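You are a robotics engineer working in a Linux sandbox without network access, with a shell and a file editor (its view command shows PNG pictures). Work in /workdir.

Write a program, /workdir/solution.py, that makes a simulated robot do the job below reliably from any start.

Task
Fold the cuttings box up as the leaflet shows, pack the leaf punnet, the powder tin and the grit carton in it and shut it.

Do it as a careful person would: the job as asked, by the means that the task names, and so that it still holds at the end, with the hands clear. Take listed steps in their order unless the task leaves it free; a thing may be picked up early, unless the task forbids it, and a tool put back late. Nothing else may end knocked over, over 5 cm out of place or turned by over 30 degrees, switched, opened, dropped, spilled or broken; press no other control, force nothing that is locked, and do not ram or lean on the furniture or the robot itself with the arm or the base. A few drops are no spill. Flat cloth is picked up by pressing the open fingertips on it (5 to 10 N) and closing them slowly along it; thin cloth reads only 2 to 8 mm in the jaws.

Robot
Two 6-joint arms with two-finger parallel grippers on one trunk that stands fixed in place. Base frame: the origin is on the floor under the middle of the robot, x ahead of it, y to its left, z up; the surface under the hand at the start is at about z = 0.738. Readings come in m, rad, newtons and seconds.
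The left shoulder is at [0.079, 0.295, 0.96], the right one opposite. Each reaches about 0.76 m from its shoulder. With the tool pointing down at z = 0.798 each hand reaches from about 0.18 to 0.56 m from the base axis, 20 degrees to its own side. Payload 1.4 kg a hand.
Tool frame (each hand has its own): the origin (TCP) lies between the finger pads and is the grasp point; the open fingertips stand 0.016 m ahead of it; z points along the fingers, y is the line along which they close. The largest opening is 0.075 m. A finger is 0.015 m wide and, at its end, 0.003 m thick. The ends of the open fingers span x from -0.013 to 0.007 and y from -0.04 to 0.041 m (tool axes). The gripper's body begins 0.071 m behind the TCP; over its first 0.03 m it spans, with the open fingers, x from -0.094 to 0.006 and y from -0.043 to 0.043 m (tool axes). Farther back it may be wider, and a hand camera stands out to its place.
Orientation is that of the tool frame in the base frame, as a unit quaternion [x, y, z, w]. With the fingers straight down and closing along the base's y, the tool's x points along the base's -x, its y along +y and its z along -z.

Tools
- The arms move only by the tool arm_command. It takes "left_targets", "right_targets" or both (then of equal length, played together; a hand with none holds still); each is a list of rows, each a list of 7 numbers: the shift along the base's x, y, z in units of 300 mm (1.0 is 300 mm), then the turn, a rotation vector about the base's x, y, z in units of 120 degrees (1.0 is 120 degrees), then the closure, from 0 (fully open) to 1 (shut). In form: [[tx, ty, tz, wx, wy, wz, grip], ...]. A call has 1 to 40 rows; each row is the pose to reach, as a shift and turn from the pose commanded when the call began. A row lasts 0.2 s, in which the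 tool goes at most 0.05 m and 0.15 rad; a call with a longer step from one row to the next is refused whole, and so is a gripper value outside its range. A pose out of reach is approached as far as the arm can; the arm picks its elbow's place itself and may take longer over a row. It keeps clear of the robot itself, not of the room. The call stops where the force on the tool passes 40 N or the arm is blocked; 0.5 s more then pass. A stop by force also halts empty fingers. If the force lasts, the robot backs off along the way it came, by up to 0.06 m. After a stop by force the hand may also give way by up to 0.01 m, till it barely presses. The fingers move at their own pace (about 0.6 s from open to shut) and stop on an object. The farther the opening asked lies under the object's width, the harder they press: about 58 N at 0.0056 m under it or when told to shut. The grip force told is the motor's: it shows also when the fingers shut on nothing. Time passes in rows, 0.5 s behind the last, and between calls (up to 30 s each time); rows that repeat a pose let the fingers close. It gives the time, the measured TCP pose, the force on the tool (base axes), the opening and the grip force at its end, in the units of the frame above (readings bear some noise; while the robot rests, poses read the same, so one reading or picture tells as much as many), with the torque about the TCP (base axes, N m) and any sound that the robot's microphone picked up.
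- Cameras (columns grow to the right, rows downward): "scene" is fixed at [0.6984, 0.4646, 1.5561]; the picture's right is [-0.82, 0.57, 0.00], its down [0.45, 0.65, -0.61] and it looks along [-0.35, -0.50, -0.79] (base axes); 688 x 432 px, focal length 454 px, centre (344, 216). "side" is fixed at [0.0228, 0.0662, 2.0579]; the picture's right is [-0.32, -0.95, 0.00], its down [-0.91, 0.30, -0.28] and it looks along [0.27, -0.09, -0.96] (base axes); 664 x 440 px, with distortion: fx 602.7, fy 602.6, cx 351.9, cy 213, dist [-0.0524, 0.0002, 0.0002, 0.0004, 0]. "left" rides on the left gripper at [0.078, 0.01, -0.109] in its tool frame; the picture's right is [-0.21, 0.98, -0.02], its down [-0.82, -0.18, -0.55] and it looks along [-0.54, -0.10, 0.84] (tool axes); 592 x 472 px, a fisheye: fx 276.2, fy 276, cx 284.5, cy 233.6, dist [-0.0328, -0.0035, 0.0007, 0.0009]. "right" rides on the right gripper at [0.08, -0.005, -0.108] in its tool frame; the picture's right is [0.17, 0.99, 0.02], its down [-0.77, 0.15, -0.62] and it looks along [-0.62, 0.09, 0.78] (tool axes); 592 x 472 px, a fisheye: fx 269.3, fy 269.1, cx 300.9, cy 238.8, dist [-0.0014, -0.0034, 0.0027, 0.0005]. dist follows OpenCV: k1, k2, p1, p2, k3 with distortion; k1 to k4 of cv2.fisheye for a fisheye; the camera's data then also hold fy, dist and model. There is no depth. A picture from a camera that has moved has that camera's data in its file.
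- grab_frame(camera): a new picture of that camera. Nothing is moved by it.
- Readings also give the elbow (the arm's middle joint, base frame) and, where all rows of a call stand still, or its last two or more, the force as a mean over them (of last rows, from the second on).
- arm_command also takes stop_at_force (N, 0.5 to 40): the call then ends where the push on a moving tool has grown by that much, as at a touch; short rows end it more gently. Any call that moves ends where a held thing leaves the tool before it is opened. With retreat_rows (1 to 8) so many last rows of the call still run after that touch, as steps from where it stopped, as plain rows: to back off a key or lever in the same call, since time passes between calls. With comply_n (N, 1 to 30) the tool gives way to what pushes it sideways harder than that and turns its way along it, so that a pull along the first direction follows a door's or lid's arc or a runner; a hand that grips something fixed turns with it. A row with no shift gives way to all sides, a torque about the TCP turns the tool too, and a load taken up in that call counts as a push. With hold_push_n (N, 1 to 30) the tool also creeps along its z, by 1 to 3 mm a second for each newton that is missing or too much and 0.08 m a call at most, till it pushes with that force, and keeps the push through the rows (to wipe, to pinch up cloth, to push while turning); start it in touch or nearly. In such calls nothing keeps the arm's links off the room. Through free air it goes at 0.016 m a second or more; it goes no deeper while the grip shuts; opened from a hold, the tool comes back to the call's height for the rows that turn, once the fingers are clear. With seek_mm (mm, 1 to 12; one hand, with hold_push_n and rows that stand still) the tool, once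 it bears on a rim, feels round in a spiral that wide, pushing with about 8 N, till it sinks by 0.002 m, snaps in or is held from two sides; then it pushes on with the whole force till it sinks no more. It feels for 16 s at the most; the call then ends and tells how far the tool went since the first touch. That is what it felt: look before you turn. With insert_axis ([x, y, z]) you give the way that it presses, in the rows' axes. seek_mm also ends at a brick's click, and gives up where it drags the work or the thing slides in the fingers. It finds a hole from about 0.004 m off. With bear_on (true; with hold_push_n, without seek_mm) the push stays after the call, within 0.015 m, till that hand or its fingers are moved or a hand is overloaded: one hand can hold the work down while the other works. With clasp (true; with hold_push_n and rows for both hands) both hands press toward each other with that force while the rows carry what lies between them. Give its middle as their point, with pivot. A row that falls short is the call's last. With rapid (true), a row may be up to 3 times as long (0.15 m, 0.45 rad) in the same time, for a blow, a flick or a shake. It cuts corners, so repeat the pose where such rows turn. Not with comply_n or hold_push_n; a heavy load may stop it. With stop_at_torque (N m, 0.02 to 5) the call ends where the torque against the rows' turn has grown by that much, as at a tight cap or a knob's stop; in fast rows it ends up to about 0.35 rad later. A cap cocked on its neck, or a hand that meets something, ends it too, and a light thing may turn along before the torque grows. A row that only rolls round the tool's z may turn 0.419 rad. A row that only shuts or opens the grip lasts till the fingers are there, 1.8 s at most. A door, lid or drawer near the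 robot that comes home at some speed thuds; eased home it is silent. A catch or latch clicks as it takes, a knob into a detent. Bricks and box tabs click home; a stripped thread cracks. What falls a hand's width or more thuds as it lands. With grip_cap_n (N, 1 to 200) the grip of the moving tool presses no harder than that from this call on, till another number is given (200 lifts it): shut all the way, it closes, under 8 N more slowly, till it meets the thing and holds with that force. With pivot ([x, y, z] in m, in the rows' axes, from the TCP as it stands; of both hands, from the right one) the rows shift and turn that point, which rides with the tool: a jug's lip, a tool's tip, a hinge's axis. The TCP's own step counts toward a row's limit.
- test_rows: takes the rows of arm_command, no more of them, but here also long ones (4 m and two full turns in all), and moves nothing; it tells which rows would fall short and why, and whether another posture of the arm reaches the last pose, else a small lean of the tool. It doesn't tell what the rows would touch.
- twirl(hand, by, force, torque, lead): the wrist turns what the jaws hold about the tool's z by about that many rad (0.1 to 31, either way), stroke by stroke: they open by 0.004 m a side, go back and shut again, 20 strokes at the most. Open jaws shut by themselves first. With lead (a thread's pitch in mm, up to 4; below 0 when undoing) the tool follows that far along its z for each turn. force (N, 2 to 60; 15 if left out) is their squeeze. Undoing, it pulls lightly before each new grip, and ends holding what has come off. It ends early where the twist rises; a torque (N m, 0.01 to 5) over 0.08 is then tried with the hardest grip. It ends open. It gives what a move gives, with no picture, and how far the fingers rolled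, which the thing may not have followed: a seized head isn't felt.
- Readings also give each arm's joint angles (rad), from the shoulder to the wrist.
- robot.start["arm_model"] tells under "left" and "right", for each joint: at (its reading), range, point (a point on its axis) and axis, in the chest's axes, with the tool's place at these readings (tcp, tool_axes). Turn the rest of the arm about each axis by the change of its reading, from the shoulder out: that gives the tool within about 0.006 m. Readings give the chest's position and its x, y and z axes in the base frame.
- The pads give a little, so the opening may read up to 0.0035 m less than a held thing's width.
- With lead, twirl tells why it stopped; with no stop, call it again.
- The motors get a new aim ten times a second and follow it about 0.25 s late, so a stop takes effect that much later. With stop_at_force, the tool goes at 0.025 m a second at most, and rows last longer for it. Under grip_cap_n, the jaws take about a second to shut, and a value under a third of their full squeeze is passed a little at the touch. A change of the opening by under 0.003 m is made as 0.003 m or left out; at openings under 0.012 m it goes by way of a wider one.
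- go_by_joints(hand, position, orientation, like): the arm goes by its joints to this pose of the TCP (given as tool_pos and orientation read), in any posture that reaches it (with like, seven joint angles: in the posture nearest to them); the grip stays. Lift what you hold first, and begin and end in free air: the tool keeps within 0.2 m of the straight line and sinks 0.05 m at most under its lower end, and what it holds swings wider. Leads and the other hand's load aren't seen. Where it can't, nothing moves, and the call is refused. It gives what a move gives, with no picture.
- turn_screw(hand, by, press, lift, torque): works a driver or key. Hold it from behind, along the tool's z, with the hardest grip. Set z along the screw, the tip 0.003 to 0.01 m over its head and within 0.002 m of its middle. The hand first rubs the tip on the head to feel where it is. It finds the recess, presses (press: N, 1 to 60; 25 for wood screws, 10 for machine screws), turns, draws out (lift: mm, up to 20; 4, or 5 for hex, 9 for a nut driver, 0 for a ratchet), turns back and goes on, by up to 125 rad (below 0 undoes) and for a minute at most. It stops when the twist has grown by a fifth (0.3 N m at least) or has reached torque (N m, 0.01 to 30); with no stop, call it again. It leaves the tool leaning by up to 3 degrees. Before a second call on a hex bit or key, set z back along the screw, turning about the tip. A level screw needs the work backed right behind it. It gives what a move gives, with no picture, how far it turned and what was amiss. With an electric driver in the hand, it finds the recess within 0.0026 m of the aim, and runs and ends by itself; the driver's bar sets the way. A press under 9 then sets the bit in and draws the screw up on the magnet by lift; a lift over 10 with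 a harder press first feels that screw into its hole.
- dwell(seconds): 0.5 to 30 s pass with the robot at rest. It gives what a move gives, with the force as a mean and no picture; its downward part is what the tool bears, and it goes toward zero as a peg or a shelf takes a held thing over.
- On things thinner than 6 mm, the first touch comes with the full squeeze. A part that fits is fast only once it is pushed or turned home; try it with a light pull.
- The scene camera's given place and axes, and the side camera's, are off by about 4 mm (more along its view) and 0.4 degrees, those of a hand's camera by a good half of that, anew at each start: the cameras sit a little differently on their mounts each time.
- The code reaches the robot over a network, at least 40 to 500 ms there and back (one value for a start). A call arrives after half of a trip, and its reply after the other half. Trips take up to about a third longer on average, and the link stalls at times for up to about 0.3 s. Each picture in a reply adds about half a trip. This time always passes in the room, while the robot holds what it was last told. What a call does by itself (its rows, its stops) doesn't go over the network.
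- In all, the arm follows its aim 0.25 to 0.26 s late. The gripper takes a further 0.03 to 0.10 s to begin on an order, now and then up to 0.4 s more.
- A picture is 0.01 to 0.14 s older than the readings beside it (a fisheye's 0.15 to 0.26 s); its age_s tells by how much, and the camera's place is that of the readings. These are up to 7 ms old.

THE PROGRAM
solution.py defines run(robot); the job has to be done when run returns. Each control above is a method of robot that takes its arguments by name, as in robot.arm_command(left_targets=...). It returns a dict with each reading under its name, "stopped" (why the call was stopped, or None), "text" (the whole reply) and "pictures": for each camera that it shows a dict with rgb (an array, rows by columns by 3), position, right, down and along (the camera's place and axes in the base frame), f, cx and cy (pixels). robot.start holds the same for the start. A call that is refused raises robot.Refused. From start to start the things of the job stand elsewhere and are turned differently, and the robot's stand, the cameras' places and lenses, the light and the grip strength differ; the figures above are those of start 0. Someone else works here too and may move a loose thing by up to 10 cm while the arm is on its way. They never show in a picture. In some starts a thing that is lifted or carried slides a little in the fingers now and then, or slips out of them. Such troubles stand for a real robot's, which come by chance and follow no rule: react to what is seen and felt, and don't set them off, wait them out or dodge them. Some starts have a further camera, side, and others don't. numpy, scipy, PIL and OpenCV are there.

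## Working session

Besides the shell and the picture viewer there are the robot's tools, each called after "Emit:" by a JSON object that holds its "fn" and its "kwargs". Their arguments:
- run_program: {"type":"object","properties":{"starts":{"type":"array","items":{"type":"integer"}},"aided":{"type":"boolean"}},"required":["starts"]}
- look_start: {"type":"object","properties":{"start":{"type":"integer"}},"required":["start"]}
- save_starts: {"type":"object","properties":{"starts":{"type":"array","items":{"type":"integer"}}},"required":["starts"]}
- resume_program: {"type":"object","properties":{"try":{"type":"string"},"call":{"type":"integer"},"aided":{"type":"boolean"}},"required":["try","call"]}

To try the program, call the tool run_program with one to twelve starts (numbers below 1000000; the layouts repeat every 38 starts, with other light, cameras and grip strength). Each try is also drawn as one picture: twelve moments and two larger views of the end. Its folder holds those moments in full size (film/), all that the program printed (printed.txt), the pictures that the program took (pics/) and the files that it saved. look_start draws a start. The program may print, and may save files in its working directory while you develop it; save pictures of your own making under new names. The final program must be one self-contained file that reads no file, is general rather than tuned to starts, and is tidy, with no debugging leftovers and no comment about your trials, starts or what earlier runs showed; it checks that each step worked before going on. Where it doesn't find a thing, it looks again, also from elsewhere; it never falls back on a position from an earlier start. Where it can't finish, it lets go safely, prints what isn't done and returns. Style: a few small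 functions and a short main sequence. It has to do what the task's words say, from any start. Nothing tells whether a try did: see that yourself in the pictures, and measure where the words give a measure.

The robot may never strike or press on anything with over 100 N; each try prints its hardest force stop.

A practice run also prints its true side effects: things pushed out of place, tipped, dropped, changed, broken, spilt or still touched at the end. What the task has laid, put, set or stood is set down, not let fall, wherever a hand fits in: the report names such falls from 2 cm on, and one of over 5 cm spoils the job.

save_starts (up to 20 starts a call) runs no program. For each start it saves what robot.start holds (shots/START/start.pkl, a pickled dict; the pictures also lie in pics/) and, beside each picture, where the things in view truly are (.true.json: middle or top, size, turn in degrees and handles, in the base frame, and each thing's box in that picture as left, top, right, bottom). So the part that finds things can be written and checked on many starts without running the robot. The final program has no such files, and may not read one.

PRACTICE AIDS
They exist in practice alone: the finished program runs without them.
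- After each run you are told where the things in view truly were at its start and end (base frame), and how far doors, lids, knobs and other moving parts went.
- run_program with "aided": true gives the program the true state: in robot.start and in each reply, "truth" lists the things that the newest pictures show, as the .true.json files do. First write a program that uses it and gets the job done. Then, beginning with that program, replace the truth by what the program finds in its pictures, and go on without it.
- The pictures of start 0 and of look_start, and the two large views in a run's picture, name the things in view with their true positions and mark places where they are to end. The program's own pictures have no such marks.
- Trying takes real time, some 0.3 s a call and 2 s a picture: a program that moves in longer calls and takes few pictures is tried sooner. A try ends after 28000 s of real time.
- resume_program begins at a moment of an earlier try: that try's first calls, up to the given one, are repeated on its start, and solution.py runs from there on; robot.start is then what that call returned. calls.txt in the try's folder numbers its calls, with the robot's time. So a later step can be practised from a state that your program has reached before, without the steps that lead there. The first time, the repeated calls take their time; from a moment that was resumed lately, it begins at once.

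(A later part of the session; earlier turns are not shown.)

View /tmp/a.png

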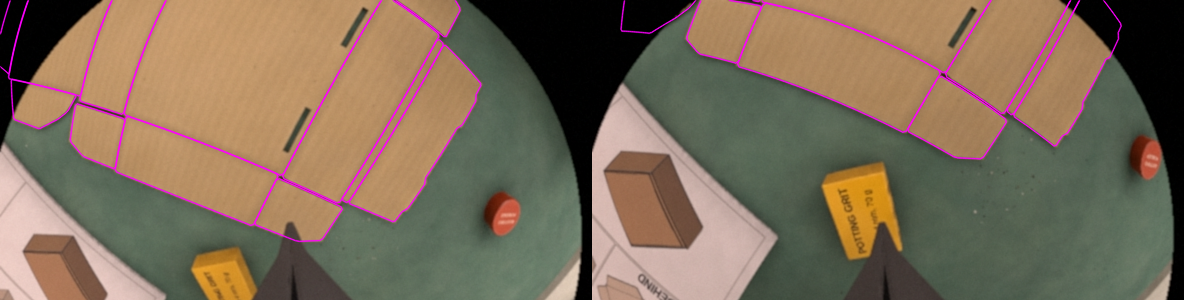

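```bash
cd /workdir; wc -l w/p/*.py; cat w/p/1_geo.py w/p/2_arm.py
```

```text
  142 w/p/1_geo.py
  113 w/p/2_arm.py
  173 w/p/3_see.py
   50 w/p/4_things.py
  137 w/p/5_move.py
   63 w/p/5z_carry.py
  119 w/p/6_ready.py
  190 w/p/7_fold.py
  136 w/p/8_shut.py
 1123 total
"""Folds the cuttings box from its blank, packs the three things in it and shuts it.

Lengths are in mm, forces in N, joint angles in rad and all other angles in degrees. The room frame is the
robot's base frame with z = 0 on the table. The box frame has its origin under the middle of the box's floor,
y toward the lid and x toward the robot; it is left-handed where the lid lies to the robot's left.
"""
import re
from collections import namedtuple
from contextlib import suppress

import cv2
import numpy as np
from numpy.linalg import inv, norm
from scipy.optimize import least_squares, lsq_linear
from scipy.spatial.transform import Rotation

X, Y, Z = np.eye(3)
ROOM = np.eye(4)


class Failed(Exception):
    """A step could not be done."""


# ---------------------------------------------------------------- geometry

def unit(v):
    return v / (norm(v, axis=-1, keepdims=True) + 1e-12)


def rotation(vector):
    return cv2.Rodrigues(np.asarray(vector, float))[0]


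def turn(axis, degrees):
    return rotation(axis * np.radians(degrees))


def pose(place=(0, 0, 0), axes=np.eye(3)):
    result = np.eye(4)
    result[:3, :3], result[:3, 3] = axes, place
    return result


def flat_pose(x, y, yaw):
    return pose((x, y, 0), turn(Z, yaw))


def apply(frame, points):
    return np.asarray(points) @ frame[:3, :3].T + frame[:3, 3]


def gap(a, b):
    """The shift and the rotation vector that lead from pose a to pose b."""
    return np.r_[b[:3, 3] - a[:3, 3], Rotation.from_matrix(b[:3, :3] @ a[:3, :3].T).as_rotvec()]


def moved(a, by):
    return pose(a[:3, 3] + by[:3], rotation(by[3:]) @ a[:3, :3])


def aim(roll, tilt=0, heading=90):
    """Tool axes: fingers down, the hand's back toward roll, then the fingers leant by tilt toward heading."""
    return turn(turn(Z, heading) @ -Y, tilt) @ turn(Z, roll) @ np.diag([-1., 1, -1])


def nearest(angle, to, period=180):
    return (angle - to + period / 2) % period - period / 2 + to


# ---------------------------------------------------------------- the box

Panel = namedtuple('Panel', 'parent crease axis outline')


def whole(half):
    return half + [(-x, y) for x, y in half[::-1]]


def side_panels(s):
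    """The panels on the near (s = 1) or the far (s = -1) side."""
    def outline(*corners):
        return [(s * x, y) for x, y in corners][::s]
    return {
        ('side', s): Panel('floor', 81.5 * s * X, -s * Y, outline((81.5, -66), (132.6, -66), (132.6, 66), (81.5, 66))),
        ('ear', s, -1): Panel(('side', s), -66 * Y, -X,
                              outline((84.5, -125.6), (120.5, -125.6), (130.5, -107), (130.5, -66), (84.5, -66))),
        ('ear', s, 1): Panel(('side', s), 66 * Y, X,
                             outline((84.5, 66), (130.5, 66), (130.5, 105), (120.5, 124), (84.5, 124))),
        ('wing', s): Panel('lid', 77 * s * X, -s * Y,
                           outline((77, 125), (94, 133), (104, 145), (120, 173), (120, 225), (77, 241)))}


PANELS = {
    'floor': Panel(None, 0 * Y, X, whole([(81.5, -69), (81.5, 69)])),
    'front': Panel('floor', -69 * Y, -X, whole([(83, -120.2), (83, -69)])),
    'top': Panel('front', -120.2 * Y, -X, whole([(79, -127), (79, -120.2)])),
    'inner': Panel('top', -127 * Y, -X,
                   whole([(28, -175.6), (30, -178.7), (60, -178.7), (62, -175.6), (75.5, -175.6), (79, -127)])),
    'back': Panel('floor', 69 * Y, X, whole([(81.5, 69), (81.5, 120)])),
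    'lid': Panel('back', 120 * Y, X, whole([(77, 120), (77, 248)])),
    'flap': Panel('lid', 248 * Y, X, whole([(72, 248), (60.5, 291)])),
    **side_panels(1), **side_panels(-1)}
HALF_CARD = 1.5
PLACE = ('x', 'y', 'yaw')


def flat_box(x, y, yaw):
    """A box is a dict of its place and of the angle of each crease."""
    return {'x': x, 'y': y, 'yaw': yaw, **dict.fromkeys(PANELS, 0)}


def box_frame(box):
    frame = flat_pose(box['x'], box['y'], box['yaw'])
    return frame @ np.diag([1 if frame[0, 0] < 0 else -1, 1, 1, 1])


def panel_frames(box):
    frames = {None: box_frame(box) @ pose(HALF_CARD * Z)}
    for name, (parent, crease, axis, _) in PANELS.items():
        axes = turn(axis, box[name])
        frames[name] = frames[parent] @ pose(crease - axes @ crease, axes)
    return [frames[name] for name in PANELS]


def rim(outline, spacing=4):
    """Points along an outline, each with its outward direction."""
    corners = np.c_[outline, np.zeros(len(outline))]
    return np.array([(a + t * (b - a), np.cross(unit(b - a), Z)) for a, b in zip(corners, np.roll(corners, -1, 0))
                     for t in np.linspace(0, 1, 2 * int(1 + norm(b - a) / spacing), endpoint=False)[1::2]])


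RIMS = [rim(panel.outline) for panel in PANELS.values()]
RIM_ENDS = np.cumsum([len(r) for r in RIMS])[:-1]


def box_edges(box):
    """For points on all panels' edges: their place, the way out of the panel, and the panel's normal."""
    return np.concatenate([(apply(f, r[:, 0]), r[:, 1] @ f[:3, :3].T, np.tile(f[:3, 2], (len(r), 1)))
                           for f, r in zip(panel_frames(box), RIMS)], axis=1)


# ---------------------------------------------------------------- the arms

JOINTS = [0, 1, 3, 4, 5, 6]
TIP = np.array([-0.5, 0, 15.8])
GIVE = 1 / np.array([80, 80, 80, 10, 10, 10])
FRICTION = np.array([2.8, 6, 5, 2.5, 2.5, 2.5]) / 1000
WRIST_LAG = np.array([0, 0, 0, .09, .09, .09])
JOINT_MARGIN = np.array([.03, .03, .35, .03, .03, .03])
LINK_WEIGHTS = np.array([12.8, 8.8, 4.4, 3.4, 5.9])
TABLE_GUESS = 738
# An arm's errors, as they are in the mean and how much they vary: joint zeros, sag per N m, its foot, its camera.
USUAL_ERRORS = np.array([[0, 0, .007, 0, 0, 0], [0, .0012, .0005, .011, .016, 0], [0, 0, 0, 0, -.02, 0], [0] * 6])
ERROR_SIZES = np.array([[.01, .01, .012, .045, .045, .045], [.0001, .0005, .0005, .004, .007, .001],
                        [7, 7, 12, .008, .01, .01], [2.3, 2.3, 2.5, .004, .004, .004]])


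class Arm:
    """The kinematics of one arm, with the errors that part its readings from its true pose."""

    def __init__(self, start, name):
        model, chest = start['arm_model'][name], np.array(start['chest position'])
        self.name, self.side = name, 1 if name == 'left' else -1
        self.zero, self.range = np.array(model['at'])[JOINTS], np.array(model['range'])[JOINTS].T
        self.points = 1000 * (np.array(model['point'])[JOINTS] + chest)
        self.axes = unit(np.array(model['axis'])[JOINTS])
        self.home = pose(1000 * (model['tcp'] + chest), Rotation.from_matrix(model['tool_axes']).as_matrix().T)
        self.errors, self.sliding = USUAL_ERRORS, np.zeros(6)
        self.note(start)
        self.restart()

    def note(self, reply):
        self.read = pose(1000 * np.array(reply[self.name + '_tool_pos']),
                         Rotation.from_quat(reply[self.name + '_orientation']).as_matrix())
        self.q = self.reach(self.read, np.array(reply[self.name + '_joint angles'])[JOINTS], margin=-.2)
        self.width = 1000 * reply[self.name + '_width']

    def restart(self):
        """Takes the measured state as the commanded one."""
        self.sent, self.q_goal, self.goal = self.read, self.q, self.tip()
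        self.push, self.opening, self.last_row = np.zeros(3), self.width, (self.q, 0, self.width)

    def chain(self, q):
        """The tool's pose, and a point and the axis of each joint."""
        frame, points, axes = np.eye(4), [], []
        for point, axis, angle in zip(self.points, self.axes, q - self.zero):
            points.append(apply(frame, point))
            axes.append(frame[:3, :3] @ axis)
            spin = rotation(axis * angle)
            frame = frame @ pose(point - spin @ point, spin)
        return frame @ self.home, np.array(points), np.array(axes)

    def torques(self, q, force, at):
        tool, points, axes = self.chain(q)
        return np.cross(axes, apply(tool, at) - points) @ force / 1000

    def load(self, q):
        """The torque of the arm's own weight on each joint, in N m."""
        tool, points, axes = self.chain(q)
        centres = np.r_[(points[1:4] + points[2:5]) / 2, [points[5], apply(tool, (-44, 0, -90))]]
        levers = np.cross(axes[:, None], centres - points[:, None])[..., 2]
        return -np.triu(levers, -1) @ LINK_WEIGHTS / 1000

    def bend(self, q):
        return self.errors[0] + self.errors[1] * self.load(q)

    def foot(self):
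        return pose(self.points[0] - TABLE_GUESS * Z) @ moved(ROOM, self.errors[2]) @ pose(-self.points[0])

    def tool(self, q):
        return self.foot() @ self.chain(q + self.bend(q))[0]

    def tip(self):
        return self.tool(self.q) @ pose(TIP)

    def reach(self, goal, q, margin, bend=0):
        """Joint angles for a pose; near the joints' limits the tool leans rather than missing its place."""
        low, high, weight = self.range[0] + margin, self.range[1] - margin, np.repeat([1, 16], 3)
        q = np.clip(q, low, high)
        for _ in range(30):
            tool, points, axes = self.chain(q + bend)
            jacobian = np.c_[np.cross(axes, tool[:3, 3] - points), axes] * weight
            bounds = np.maximum(low - q, -.3) - 1e-9, np.minimum(high - q, .3) + 1e-9
            change = lsq_linear(jacobian.T, weight * gap(tool, goal), bounds, 'bvls').x
            q = q + change
            if abs(change).max() < 1e-4:
                break
        return q

    def solve(self, tip, q):
        return self.reach(inv(self.foot()) @ tip @ pose(-TIP), q, JOINT_MARGIN, self.bend(q))

    def row(self, goal, push, at):
        """The joint aims that bring the soft arm to goal and press there, their change, and the opening."""
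        q = self.solve(goal, self.q_goal)
        change = q - self.q_goal
        self.goal, self.q_goal, self.push = goal, q, push
        self.sliding = np.clip(self.sliding + change / .002, -1, 1)
        aims = q + self.torques(q, push, TIP + at) * (GIVE + self.errors[1]) + FRICTION * self.sliding
        self.last_row = aims, 0, self.opening
        return aims, change, self.opening

    def targets(self, rows):
        """Turns rows into those of arm_command, leading the wrist by its lag."""
        first, result = self.sent, []
        for i, (q, change, opening) in enumerate(rows):
            if i + 1 < len(rows):
                q = q + WRIST_LAG * (change + rows[i + 1][1]) / .4
            self.sent = self.chain(self.reach(self.chain(q)[0], q, .012))[0]
            result.append([*gap(first, self.sent) / np.repeat([300, np.radians(120)], 3),
                           np.clip(1 - opening / 75, 0, 1)])
        return np.array(result)
```

```bash
cd /workdir; cat w/p/5_move.py w/p/6_ready.py
```

```text
# ---------------------------------------------------------------- moving and looking

# A pose on a hand's way: the tool's point `at` (from the shut fingertips) is at `place` and presses with `push`.
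Way = namedtuple('Way', 'place axes opening push at seconds', defaults=(None, 0 * Z, 0 * Z, 0))
ROW_TIME, MOST_ROWS = .2, 40


class Stopped(Failed):
    """A move was cut short."""


def stay(way, seconds):
    return way._replace(seconds=seconds)


class Job:
    """The robot and what it knows of the box and the things. `fore` is the arm at the box's front."""

    def __init__(self, robot):
        self.robot, self.arms = robot, [Arm(robot.start, name) for name in ('left', 'right')]
        self.box, self.things, self.series, self.clicks = flat_box(380, 45, 180), {}, [], 0

    @property
    def frame(self):
        return box_frame(self.box)

    @property
    def fore(self):
        return self.arms[int(self.frame[1, 1] > 0)]

    @property
    def rear(self):
        return self.arms[int(self.frame[1, 1] <= 0)]

    def go(self, arm, *ways, **options):
        self.move({arm: ways}, **options)

    def both(self, *pairs, **options):
        self.move(dict(zip((self.fore, self.rear), zip(*pairs))), **options)

    def move(self, paths, frame=None, speed=120, spin=35, **options):
        """Leads arms together through their ways, which are in the box frame unless another is given."""
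        frame = self.frame if frame is None else frame
        mirror = np.diag([1, np.sign(np.linalg.det(frame)), 1, 1])
        rows = {arm: [] for arm in paths}
        for ways in zip(*paths.values()):
            legs, times = [], [ROW_TIME]
            for arm, way in zip(paths, ways):
                at, push = apply(mirror, way.at), frame[:3, :3] @ way.push
                first = arm.goal @ pose(at)
                change = gap(first, frame @ pose(way.place, way.axes) @ mirror)
                legs.append((arm, at, first, change, arm.push, push))
                times += [way.seconds, norm(change[:3]) / speed, np.degrees(norm(change[3:])) / spin,
                          norm(push - arm.push) / 20]
                if way.opening not in (None, arm.opening):
                    times.append(.4 + abs(way.opening - arm.opening) / 45)
                    arm.opening = way.opening
            count = int(np.ceil(max(times) / ROW_TIME - 1e-6))
            for arm, at, first, change, before, push in legs:
                rows[arm] += [arm.row(moved(first, t * change) @ pose(-at), before + t * (push - before), at)
                              for t in np.arange(1, count + 1) / count]
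        for i in range(0, len(rows[arm]), MOST_ROWS):
            self.send({arm: rows[arm][i:i + MOST_ROWS] for arm in rows}, options)

    def send(self, rows, options):
        """Plays rows. Where card merely leaves the jaws the robot stops too; then both arms go on as they were."""
        targets = {arm.name + '_targets': arm.targets(rows[arm]) for arm in rows}
        strides = [norm(np.diff(t[:, :6], axis=0, prepend=0).reshape(-1, 2, 3), axis=2) for t in targets.values()]
        reply = self.robot.arm_command(**{name: t.tolist() for name, t in targets.items()},
                                       rapid=bool(np.any(np.concatenate(strides) > (.16, .069))), **options)
        self.clicks += reply['text'].count('click')
        for arm in self.arms:
            arm.note(reply)
        why = reply['stopped']
        if why and 'left the tool' in why:
            done = int(re.search(r'\d+', why + ' 1').group()) - 1
            rest = {arm: rows[arm][done:] + rows[arm][-1:] for arm in rows}
            count = max(map(len, rest.values()))
            for arm in self.arms:
                arm.sent = arm.read
            self.send({arm: rest.get(arm, [arm.last_row] * count) for arm in self.arms}, {})
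        elif lost := [arm for arm in self.arms if why or f'{arm.name} hand out of reach' in reply['text']]:
            for arm in lost:
                arm.restart()
            raise Stopped(why or 'a pose was out of reach')

    def rise(self, *arms, height=80, loosen=0):
        """Takes the push off these hands, opens them by `loosen`, and lifts them straight up."""
        paths = {}
        for arm in arms:
            place, axes = arm.goal[:3, 3], arm.goal[:3, :3]
            paths[arm] = (Way(place, axes, min(75, arm.width + loosen) if loosen else None),
                          Way((*place[:2], max(height, place[2])), axes))
        self.move(paths, ROOM)

    def park(self, *arms):
        self.rise(*arms)
        self.move({arm: [Way((0, -210, 130), aim(150)) if arm is self.fore else Way((0, 310, 130), aim(210))]
                   for arm in arms}, speed=200)

    def see(self, ways, frame=None):
        self.move({arm: (way, stay(way, .6)) for arm, way in ways.items()}, frame, speed=180)
        return [View(self.robot.grab_frame(camera=arm.name)['pictures'][arm.name], arm) for arm in ways]

    def see_box(self, height=130):
        self.rise(*self.arms, height=height - 30)
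        return self.see({self.fore: Way((0, -75, height), aim(90), 0), self.rear: Way((0, 225, height), aim(270), 0)})

    def look(self, hoped, height=130):
        """Sees where the box is and how far the creases in `hoped` are folded, then parks both hands."""
        for extra in (0, 60):
            views = self.see_box(height + extra)
            box = search({**self.box, **hoped}, views, PLACE, (24, 12, 4))
            for name in [*hoped] * 2:
                box = max(({**box, name: angle} for angle in (box[name], *range(-6, 125, 6))),
                          key=lambda trial: match(trial, views) - 2 * abs(trial[name] - hoped[name]))
            box = search(box, views, PLACE, (4, 2))
            spread = {**dict.fromkeys([*PANELS][1:], 2), **dict.fromkeys(hoped, 5), 'x': 5, 'y': 5, 'yaw': 2}
            box, fitted = fit_box(box, views, spread)
            if fitted > 120:
                self.box = box
                return self.park(*self.arms)
        raise Failed('the box cannot be made out')

    def until(self, done, act, hoped, what, height=130):
        """Acts and looks until done() holds."""
        for _ in range(6):
            try:
                act()
            except Stopped:
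                self.rise(*self.arms, height=height, loosen=10)
            self.look(hoped, height)
            if done():
                return
        raise Failed(what)


# ---------------------------------------------------------------- getting ready

MIDDLE = np.array([0, 30, 3.])


def survey(job, shift=0):
    """Pictures of the whole work area."""
    job.rise(*job.arms, height=120)
    return [view for x, y, tilt in ((330, 150, 0), (420, 150, 20), (420, 360, 20), (330, 360, 0))
            for view in job.see({arm: Way((x + shift / 2, arm.side * (y + shift), 200), aim(0, tilt, 0), 0)
                                 for arm in job.arms}, ROOM)]


def learn_arms(job, blank, views):
    """Finds the arms' errors and the blank's place from views of it; tells whether both hands saw enough of it."""
    sights = [s for s in (sight(view, blank) for view in views) if s]
    if any(sum(s.view.arm is arm for s in sights) < 2 for arm in job.arms):
        return False
    job.series.append((blank, sights))
    job.box = calibrate(job.arms, job.series)
    for view in views:
        view.camera = view.expected()
    return True


def look_round(job):
    """Finds the blank and the three things; returns a map of the table."""
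    for shift in (0, 50, -30):
        views = survey(job, shift)
        if learn_arms(job, find_blank(views), views):
            job.things.update(find_things(views))
            if len(job.things) == len(NAMES):
                return top_view(views, 0)
    raise Failed('the blank or one of the things was not found')


def work_place(job, ground):
    """Where the blank is best folded: across the robot's front, on the table and short of what stands behind."""
    band = np.isin(ground, (TABLE, CARD, CARTON, TIN)) & (table_top(ground) > 0)
    band |= norm(GRID - job.things[PUNNET].place, axis=-1) < 65
    band = cv2.morphologyEx(np.uint8(band), cv2.MORPH_CLOSE, disc(16))[:, abs(GRID[0, :, 1]) < 180].all(1)
    taken = GRID[~band, 0, 0]
    near, far = taken[taken < 400].max(initial=100), taken[taken > 480].min(initial=800)
    yaw = nearest(0, job.box['yaw'])
    return flat_box(np.clip(np.clip(385, near + 95, far - 155), 365, 412), -45 * np.cos(np.radians(yaw)), yaw)


def handy(places):
    """Whether an upright hand can take a thing there."""
    return (places[..., 0] > 290) & (np.hypot(places[..., 0] - 60, abs(places[..., 1]) - 300) < 450)


def make_room(job, ground, target):
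    """Sets aside the things that lie in the blank's way or are awkward to reach."""
    swept = np.zeros(ground.shape, np.uint8)
    ends = np.r_[box_edges(job.box)[0], box_edges(target)[0]]
    cv2.fillConvexPoly(swept, cv2.convexHull(cells(ends)[:, ::-1].copy()), 1)
    room = clearance(swept == 0)
    for kind in sorted(NAMES, key=lambda k: -abs(job.things[k].place[1])):
        place = job.things[kind].place
        if room[tuple(cells(place))] > job.things[kind].length / 2 + 35 and handy(place):
            continue
        side = np.sign(place[1])
        others = [norm(GRID - thing.place, axis=-1) - 45 for k, thing in job.things.items() if k != kind]
        ground[(norm(GRID - place, axis=-1) < 60) & (table_top(ground) > 0)] = TABLE
        table = cv2.morphologyEx(np.uint8(ground == TABLE), cv2.MORPH_CLOSE, disc(16))
        merit = np.min([clearance(table), room - 40, *others], axis=0).clip(max=60)
        merit -= norm(GRID - (380, 360 * side, 0), axis=-1) / 10 + 1000 * ~(handy(GRID + 15 * X) & handy(GRID - 15 * X))
        spot = GRID.reshape(-1, 3)[merit.argmax()]
        set_aside(job, kind, spot)


def drag(job, target):
    """Slides the blank toward target under one fingertip of each hand."""
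    first, last = apply(job.frame, MIDDLE), apply(box_frame(target), MIDDLE)
    angle = np.clip(target['yaw'] - job.box['yaw'], -40, 40)

    def path(arm):
        spots = [first + t * (last - first) + turn(Z, angle * (t - .5)) @ Y * 105 * arm.side
                 for t in np.linspace(0, 1, 6)]
        axes = aim(-65 * arm.side, 20, -85 * arm.side)
        pulls = 2.5 * unit(np.gradient(spots, axis=0)) - 5 * Z
        return [Way(spots[0] + 60 * Z, axes, 0), Way(spots[0] + 14 * Z, axes), Way(spots[0], axes),
                Way(spots[0], axes, 0, -2 * Z, seconds=.6), Way(spots[0], axes, 0, -5 * Z, seconds=.4),
                *(Way(spot, axes, 0, pull) for spot, pull in zip(spots, pulls)),
                Way(spots[-1], axes, 0, pulls[-1], seconds=.4), Way(spots[-1], axes, 0, -2 * Z, seconds=.4),
                Way(spots[-1] + 15 * Z, axes)]

    job.move({arm: path(arm)[:2] for arm in job.arms}, ROOM)
    job.move({arm: path(arm)[2:] for arm in job.arms}, ROOM, speed=35)


def lay_out_blank(job):
    """Brings the blank to where both hands can work on it, and there learns the arms' errors closely."""
    ground = look_round(job)
    target = work_place(job, ground)
    make_room(job, ground, target)
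    for _ in range(9):
        views = job.see({arm: Way((400, 140 * arm.side, 170), aim(0, 8, 0), 0) for arm in job.arms}, ROOM)
        job.box = fit_box(find_blank(views), views, {'x': 10, 'y': 10, 'yaw': 4})[0]
        job.box['yaw'] = nearest(job.box['yaw'], target['yaw'], 360)
        if all(abs(job.box[name] - target[name]) < most for name, most in zip(PLACE, (6, 12, 2.5))):
            break
        drag(job, target)
    else:
        raise Failed('the blank could not be slid into reach')
    for _ in range(2):
        views = job.see_box()
        for arm, s, y0 in ((job.fore, 1, 0), (job.rear, -1, 130)):
            job.park(*job.arms)
            for x, y, z, roll, tilt in ((0, -110, 70, 0, 0), (-30, -110, 70, 0, 45), (-80, -90, 80, 50, 0),
                                        (-30, 40, 80, 0, 20), (-70, -30, 70, -45, 0), (-70, -60, 80, -90, 30),
                                        (70, -60, 80, -90, 30), (60, -20, 70, -90, 0)):
                views += job.see({arm: Way((x, y0 + s * y, z), aim(180 + s * roll, s * tilt))})
        if learn_arms(job, job.box, views):
            return job.look({})
    raise Failed('the blank cannot be made out')
```

```bash
cd /workdir; cat w/p/7_fold.py w/p/8_shut.py
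```

```text
# ---------------------------------------------------------------- folding

def hold_down(job, arm, y, axes, force=22, z=3):
    spot = np.array([0, y, z])
    job.go(arm, Way((0, y, 90), axes, 0), Way(spot + 12 * Z, axes))
    job.go(arm, Way(spot, axes), Way(spot, axes, 0, -2 * Z, seconds=.4), Way(spot, axes, 0, -force * Z), speed=30)


def nip(job, arm, crease, out, length, axes, rocks=(14, 22)):
    """Starts a fold: one finger presses behind the crease, the other grips the panel's edge, and the hand rocks."""
    axis, finger, spot = np.cross(out, Z), np.sign(axes[:, 1] @ out), crease - 5 * out + HALF_CARD * Z

    def way(angle, span, opening, force=0, height=0, share=0, seconds=0):
        rock = turn(axis, angle)
        return Way(spot + height * Z + rock @ out * span * share, rock @ axes, opening,
                   -force * Z - .2 * max(force - 4, 0) * out, finger * span * (share - .5) * Y, seconds)

    span, wide = length + 5, length + 10
    job.go(arm, way(-3, wide, wide, height=70), way(-3, wide, wide, height=12))
    job.go(arm, way(-3, wide, wide), way(-3, wide, wide, 2, share=.2, seconds=.4), way(-3, wide, wide, 24, share=.2),
           way(-3, span, 0, 24, share=.2, seconds=1), speed=30, grip_cap_n=12)
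    for angle in rocks:
        if arm.width < length - 8:
            raise Stopped('the edge slipped')
        job.go(arm, way(angle, span, 0, 24, seconds=1.6), way(angle, span, 0, 24, seconds=2.6))
    job.go(arm, way(15, span, 0, 24), way(15, span, span + 8, 3, seconds=.4), way(15, span + 8, None),
           way(15, span + 8, None, height=30), way(0, span + 8, None, height=70))


def swing(job, arm, crease, out, length, axes, lean, angle, seconds, moment, last):
    """Lifts a started panel on one fingertip and holds it overfolded, so that it springs back to about upright."""
    axis, edge, opening = np.cross(out, Z), length * out - HALF_CARD * Z, 48
    tilt = turn(axis, -lean)
    at = (-6 * np.sign(axes[2, 0].round(2)), opening / 2 * np.sign(axes[:, 1] @ out), 0)

    def way(place, push=0 * Z):
        return Way(crease + place, tilt @ axes, opening, push, at)

    def under(fold, effort=0, bite=0, off=0, height=0):
        return way(turn(axis, fold) @ edge - 11 * tilt @ Z + off * out + height * Z,
                   turn(axis, fold) @ (effort * moment / length * Z - bite * out))

    def behind(fold, effort):
        return way(turn(axis, fold) @ (edge - 11 * out), effort * moment / (length - 11) * turn(axis, fold) @ Z)

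    job.go(arm, under(15, off=12, height=70), under(15, off=12, height=10))
    job.go(arm, under(16, off=10), under(16, off=-1), stay(under(17, .2, 4.5), .6), under(35, .7, 4.5),
           under(55, .9, 2), under(90 - lean, 1), speed=30)
    job.go(arm, *(behind(fold, 1.1) for fold in range(100, angle - 10, 20)), stay(behind(angle, last), .4),
           stay(behind(angle, last), seconds), speed=40)
    job.go(arm, behind(.85 * angle, .5), behind(.68 * angle, .1), behind(.53 * angle, 0),
           way(turn(axis, angle / 2) @ edge + 15 * Z + 8 * out), speed=50)
    job.rise(arm)


def raise_sides(job):
    def flat():
        return [s for s in (-1, 1) if job.box['side', s] < 74]

    def act():
        for s in flat()[::-1]:
            if job.box['side', s] < 14:
                nip(job, job.fore, np.array([81.5 * s, -20, HALF_CARD]), s * X, 51, aim(90))
        job.go(job.fore, Way((-120, -50, 90), aim(90, 30)))
        hold_down(job, job.rear, 45, aim(270, -38))
        for s in flat():
            swing(job, job.fore, np.array([81.5 * s, -40, HALF_CARD]), s * X, 51, aim(90, 30),
                  lean=7 + 2 * s, angle=150, seconds=10, moment=160, last=4.6)

    job.until(lambda: not flat(), act, {('side', -1): 85, ('side', 1): 85}, 'the sides are not up')


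def fold_ear(job, arm, s, end):
    """Pinches an ear and turns it in, well past the right angle to which it springs back."""
    first = max(job.box['ear', s, end], 0)

    def way(fold, opening, height=30, off=0, lead=0):
        place = (81.5 * s, 66 * end, 0) + turn(Z, fold * s * end) @ (off * s, 46 * end, height)
        return Way(place, aim(180 + (fold + lead - 90) * s * end), opening)

    job.go(arm, way(first, 54, 70, 6, 10 + 10 * s), way(first, 54, 30, 6, 10 + 10 * s))
    job.go(arm, way(first + 8 + 8 * s, 0, 30, 2, 2 + 2 * s), grip_cap_n=20)
    job.go(arm, *(way(fold, 0) for fold in np.linspace(first + 23, 143, 7)), stay(way(143, 0), 6))
    job.go(arm, way(120, 0), way(95, 0), way(86, 0), way(86, 16), way(86, 16, 70))


def fold_ears(job, end):
    def out():
        return [s for s in (-1, 1) if job.box['ear', s, end] < 60]

    def act():
        if end < 0:
            hold_down(job, job.rear, 145, aim(270, -35), 20)
        else:
            hold_down(job, job.fore, -95, aim(180, 30))
        for s in out():
            fold_ear(job, job.fore if end < 0 else job.rear, s, end)

    job.until(lambda: not out(), act, {('ear', -1, end): 84, ('ear', 1, end): 84}, 'the ears are not folded in')


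def fold_ears_in(job):
    fold_ears(job, -1)
    fold_ears(job, 1)


def outer_finger(y, z, tilt, opening, push=(0, 0)):
    """A way of the fore hand's finger that is farther from the lid."""
    return Way((0, y, z), aim(180, tilt), opening, (0, *push), opening / 2 * Y)


def lift_front(job):
    """Gets a finger under the inner wall, lifts the front wall by it and starts the crease at the wall's top."""
    def arc(y, z, radius, angle, tilt, moment=140):
        cos, sin = np.cos(np.radians(angle)), np.sin(np.radians(angle))
        return outer_finger(y - radius * cos, z + radius * sin, tilt, 42, np.array([sin, cos]) * moment / radius)

    arm = job.fore
    job.go(arm, outer_finger(-190, 40, 20, 42), outer_finger(-190, 12, 20, 42), grip_cap_n=200)
    job.go(arm, outer_finger(-186, 3.5, 20, 42), outer_finger(-173, 3.5, 20, 42), speed=30)
    job.go(arm, outer_finger(-172, 5, 20, 42, (1.5, .5)), outer_finger(-168, 19, 20, 42, (1.3, .5)), speed=30)
    job.go(arm, *(arc(-69, HALF_CARD, *point) for point in (
        (98, 25, 20), (94, 40, 25), (84, 55, 35), (76, 72, 40), (72, 86, 40), (71, 97, 40))), speed=40)
    job.go(arm, *(stay(arc(-69, 53, 22, angle, 90 - .4 * angle, 170), 1) for angle in (125, 145, 165, 185)), speed=30)
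    job.go(arm, *(stay(arc(-64, 53, 22, angle, 10, 170), 1.4) for angle in (205, 225, 225, 225)), speed=30)
    job.go(arm, arc(-66, 53, 30, 220, 10, 50), arc(-66, 53, 40, 190, 20, 0), arc(-66, 53, 50, 160, 30, 0),
           outer_finger(-50, 115, 30, 42), speed=50)


def lock_front(job):
    """One finger backs the front wall while the other folds the inner wall over the ears and presses it home."""
    def fork(angle, radius, tilt, push, wall=-70.5, shut=False):
        _, y, z = (0, -66, 54) + turn(X, -angle) @ Y * -radius
        cos, sin = np.cos(np.radians(tilt)), np.sin(np.radians(tilt))
        span = (y - wall) / cos if tilt > 0 else (y - wall) * cos + (z - 53) * sin
        return Way((0, y, z), aim(180, tilt), 0 if shut else span, (0, *push), -span / 2 * Y, 2 * shut)

    arm = job.fore
    job.go(arm, outer_finger(-160, 110, 30, 42), outer_finger(-160, 28, 60, 50), grip_cap_n=200)
    job.go(arm, outer_finger(-125, 32, 60, 50, (.3, 0)), outer_finger(-100, 36, 60, 50, (1, -.5)),
           outer_finger(-79, 33, 58, 50, (2, -1)), speed=35)
    job.go(arm, fork(150, 28, 42, (1.5, -2), -78), fork(175, 28, 30, (1, -3.5), -77), speed=30)
    for way in (fork(200, 31, 12, (1, -5), -75), fork(220, 38, -3, (1, -5), -73), fork(238, 45, -15, (0, -4), -72)):
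        job.go(arm, way, speed=30)
    for angle, radius, tilt, down, grip in ((250, 42, -15, 0, 15), (262, 39, -12, 0, 30), (262, 37, 0, 0, 30),
                                            (262, 37, 0, 10, 8), (262, 37, 0, 22, 18)):
        if job.clicks < 2:
            job.go(arm, fork(angle, radius, tilt, (0, -down), shut=True), speed=30, grip_cap_n=grip)
    job.go(arm, stay(outer_finger(-76, 18, 0, 20), 2), outer_finger(-80, 80, 0, 28))


def fold_front(job):
    def act():
        if job.box['front'] + job.box['top'] + job.box['inner'] < 14:
            nip(job, job.fore, np.array([0, -127, HALF_CARD]), -Y, 48.6, aim(180), (16, 26, 34))
        hold_down(job, job.rear, 40, aim(270, -42))
        if job.box['front'] < 35:
            lift_front(job)
        lock_front(job)
        if job.clicks:
            hold_down(job, job.fore, -66, aim(180), 14, z=55)

    job.until(lambda: job.clicks >= 2 and job.box['front'] > 85, act, {'front': 90, 'top': 85, 'inner': 95},
              'the front wall is not locked')


def raise_wings_and_flap(job):
    def flat():
        return [s for s in (-1, 1) if job.box['wing', s] < 87]

    def act():
        for s in flat()[::-1]:
            if job.box['wing', s] < 14:
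                nip(job, job.rear, np.array([77 * s, 200, HALF_CARD]), s * X, 43, aim(270))
        if job.box['flap'] < 14:
            nip(job, job.rear, np.array([0, 248, HALF_CARD]), Y, 43, aim(180))
        job.go(job.rear, Way((0, 300, 100), aim(270, -36)))
        hold_down(job, job.fore, 130, aim(185, 21))
        for s in flat():
            swing(job, job.rear, np.array([77 * s, 208, HALF_CARD]), s * X, 43, aim(270, -36),
                  lean=6 + s, angle=168, seconds=1, moment=120, last=1.6)
        if job.box['flap'] < 66:
            job.go(job.rear, Way((0, 310, 100), aim(180, -15)))
            swing(job, job.rear, np.array([0, 248, HALF_CARD]), Y, 43, aim(180),
                  lean=15, angle=135, seconds=2, moment=130, last=1.1)

    job.until(lambda: not flat() and job.box['flap'] >= 66, act, {('wing', -1): 93, ('wing', 1): 93, 'flap': 77},
              "the lid's wings and flap are not up")


# ---------------------------------------------------------------- packing and shutting

def put_in(job, kind, x, y):
    """Carries a thing to its spot in the box; if it does not go down there, sets it back where it lay."""
    arm = pick(job, kind)
    held, width = arm.tip(), arm.width
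    place, axes = held[:3, 3], held[:3, :3]
    s = 1 if arm is job.rear else -1
    gate, slot = Way((0, 80 + 230 * s, 78), aim(180 + 30 * s)), aim(180 if kind == CARTON else 180 + 90 * s)
    job.go(arm, Way((*place[:2], 45), axes), frame=ROOM)
    job.go(arm, gate, Way((x, y, 78), slot))
    if arm.width > width - 8 and not set_down(job, arm, np.array([x, y, place[2] + 2 * HALF_CARD]), slot):
        job.go(arm, Way((x, y, 78), slot), gate)
        job.go(arm, Way((*place[:2], 45), axes), frame=ROOM)
        set_down(job, arm, place, axes, ROOM)
        job.rise(arm, loosen=10)


def packed(job, kind):
    """Looks into the box for a thing."""
    job.park(*job.arms)
    for y in (-30, 40):
        if thing := find_things(job.see({job.fore: Way((0, y, 110), aim(90), 75)})).get(kind):
            job.things[kind] = thing
            return all(abs(apply(inv(job.frame), thing.place)[:2]) < (55, 48))
    return False


def pack(job):
    end = np.sign(apply(inv(job.frame), job.things[TIN].place)[1])
    for kind, x, y in ((PUNNET, -36, 2), (CARTON, 31, 4 - 23 * end), (TIN, 31, 4 + 29 * end)):
        for _ in range(4):
            put_in(job, kind, x, y)
            if packed(job, kind):
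                break
        else:
            raise Failed(f'the {NAMES[kind]} is not packed')
    job.look({})


def on_lid(angle, distance, off=1):
    """A place over the lid's outside, with the back wall upright, and the direction into the lid there."""
    axes = turn(X, 90 + angle)
    return (0, 69, 52.5) + axes @ (0, distance, -HALF_CARD - off), axes @ Z


def start_back_wall(job):
    """One hand holds the front wall while the other lifts the lid by a wing, so that it stays off the table."""
    def wall(height, opening, force=0):
        return Way((-38, -66, height), aim(180, 12, 0), opening, -force * Z)

    def wing(angle, opening=0, height=0, effort=0):
        lift = turn(X, angle)
        return Way((75, 69, HALF_CARD + height) + lift @ (0, 130, 26), aim(270, .2 * angle - 12), opening,
                   effort * lift @ (0, .5, 1.2))

    job.go(job.fore, wall(80, 30), wall(32, 30))
    job.go(job.fore, stay(wall(32, 0), 1.6), wall(32, 0, 8), grip_cap_n=20)
    job.go(job.rear, wing(0, 26, 50), wing(0, 26))
    job.go(job.rear, stay(wing(0), 1.6), grip_cap_n=12)
    job.go(job.rear, *(wing(angle, effort=1) for angle in (15, 35, 52, 64)), stay(wing(64, effort=1), 8), speed=60)
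    job.go(job.rear, wing(50, effort=.7), wing(37), stay(wing(37, 20), 1), wing(37, 20, 40), speed=60)
    job.go(job.rear, Way((90, 300, 160), aim(220, -30)))
    job.go(job.fore, wall(32, 0), wall(32, 24), wall(70, 24))


def raise_back_wall(job):
    """The fore hand backs the box while the rear hand pushes the back wall upright and the lid half over."""
    def stop(force, y=-72, z=40):
        return outer_finger(y, z, 60, 0, (force, -.3 * force))

    def under(radius, angle, tilt, effort=1):
        lift = turn(X, angle)
        return Way((0, 69, HALF_CARD) + lift @ Y * radius, aim(180, -tilt), 56,
                   effort * lift @ (0, -.7, 160 / radius), 28 * Y)

    def over(angle, tilt):
        place, inward = on_lid(angle, 42, 1.5)
        return Way(place, aim(180, -tilt), 56, 3.3 * inward, 28 * Y)

    job.go(job.rear, Way((0, 290, 80), aim(180, -65), 56, at=28 * Y), grip_cap_n=200)
    job.go(job.fore, stop(0, -95, 65), stop(0, -85), grip_cap_n=200)
    job.both((stop(0, -80), under(150, 24, 65, 0)), (stop(1), under(95, 38, 65, .3)), speed=50)
    job.both((stop(2), under(84, 55, 63)), (stop(2), under(82, 75, 60)), speed=40)
    job.both((stop(3), over(28, 60)), speed=40)
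    job.both((stop(2), over(44, 58)), (stop(1), over(57, 52)), speed=30)


def tuck_lid(job):
    """The rear hand holds the back wall while the fore hand cups the lid's end, tucks the flap in and presses."""
    def back(push, down=1, tilt=62, opening=56):
        return Way((0, 71.5, 37), aim(180, -tilt), opening, (0, -push, -down), -opening / 2 * Y)

    def cup(angle, distance, push=0, down=0, tilt=16, off=1, opening=40):
        return Way(on_lid(angle, distance, off)[0], aim(180, tilt), opening, (0, push, -down), -opening / 2 * Y)

    job.go(job.rear, back(1.5, 3.5, 46), speed=30)
    job.go(job.fore, outer_finger(-125, 52, 60, 0), outer_finger(-115, 155, 60, 40), cup(36, 112))
    job.both((cup(48, 110), back(1.5, 3, 46)), (cup(57, 106, 1, 1.5), back(2, 2, 48)), speed=30)
    job.both((cup(61, 93, 3.5, 2.5), back(3.5)), speed=20)
    job.both((cup(67, 93, 3.3, 4), back(3.4)), speed=20)
    job.both((cup(75, 93, 3, 5, 12), back(3.2)), speed=20)
    job.both((cup(81, 94, 1, 5, -4), back(2.5)), speed=20)
    job.both((cup(90, 98, 0, 8, -12), back(3, 0)), (stay(cup(90, 98, 0, 8, -12), 5), back(3, 0)), speed=20)
    job.go(job.rear, back(0, 0, 62, 62), Way((0, 120, 110), aim(180, -50)))
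    job.park(job.rear)
    job.go(job.fore, cup(90, 98, tilt=-12, opening=46), cup(90, 98, tilt=-12, off=40, opening=46), speed=30)


def shut(job):
    def act():
        if job.box['back'] < 14:
            start_back_wall(job)
        raise_back_wall(job)
        tuck_lid(job)

    job.until(lambda: job.box['back'] > 83 and job.box['back'] + job.box['lid'] > 176, act,
              {'back': 88, 'lid': 92, 'flap': 88}, 'the lid is not shut', height=190)


STEPS = (('laying out the blank', lay_out_blank), ('sides up', raise_sides), ('ears in', fold_ears_in),
         ('front wall up and locked', fold_front), ('wings and flap up', raise_wings_and_flap),
         ('packing', pack), ('back wall up and lid shut', shut))


def run(robot):
    job = Job(robot)
    for number, (_, step) in enumerate(STEPS):
        try:
            step(job)
        except (Failed, robot.Refused) as why:
            print(f'Stopped: {why}. Not done: {", ".join(name for name, _ in STEPS[number:])}.')
            with suppress(Failed, robot.Refused):
                job.rise(*job.arms, height=150, loosen=10)
            return
    print('The box is folded, packed and shut.')
```

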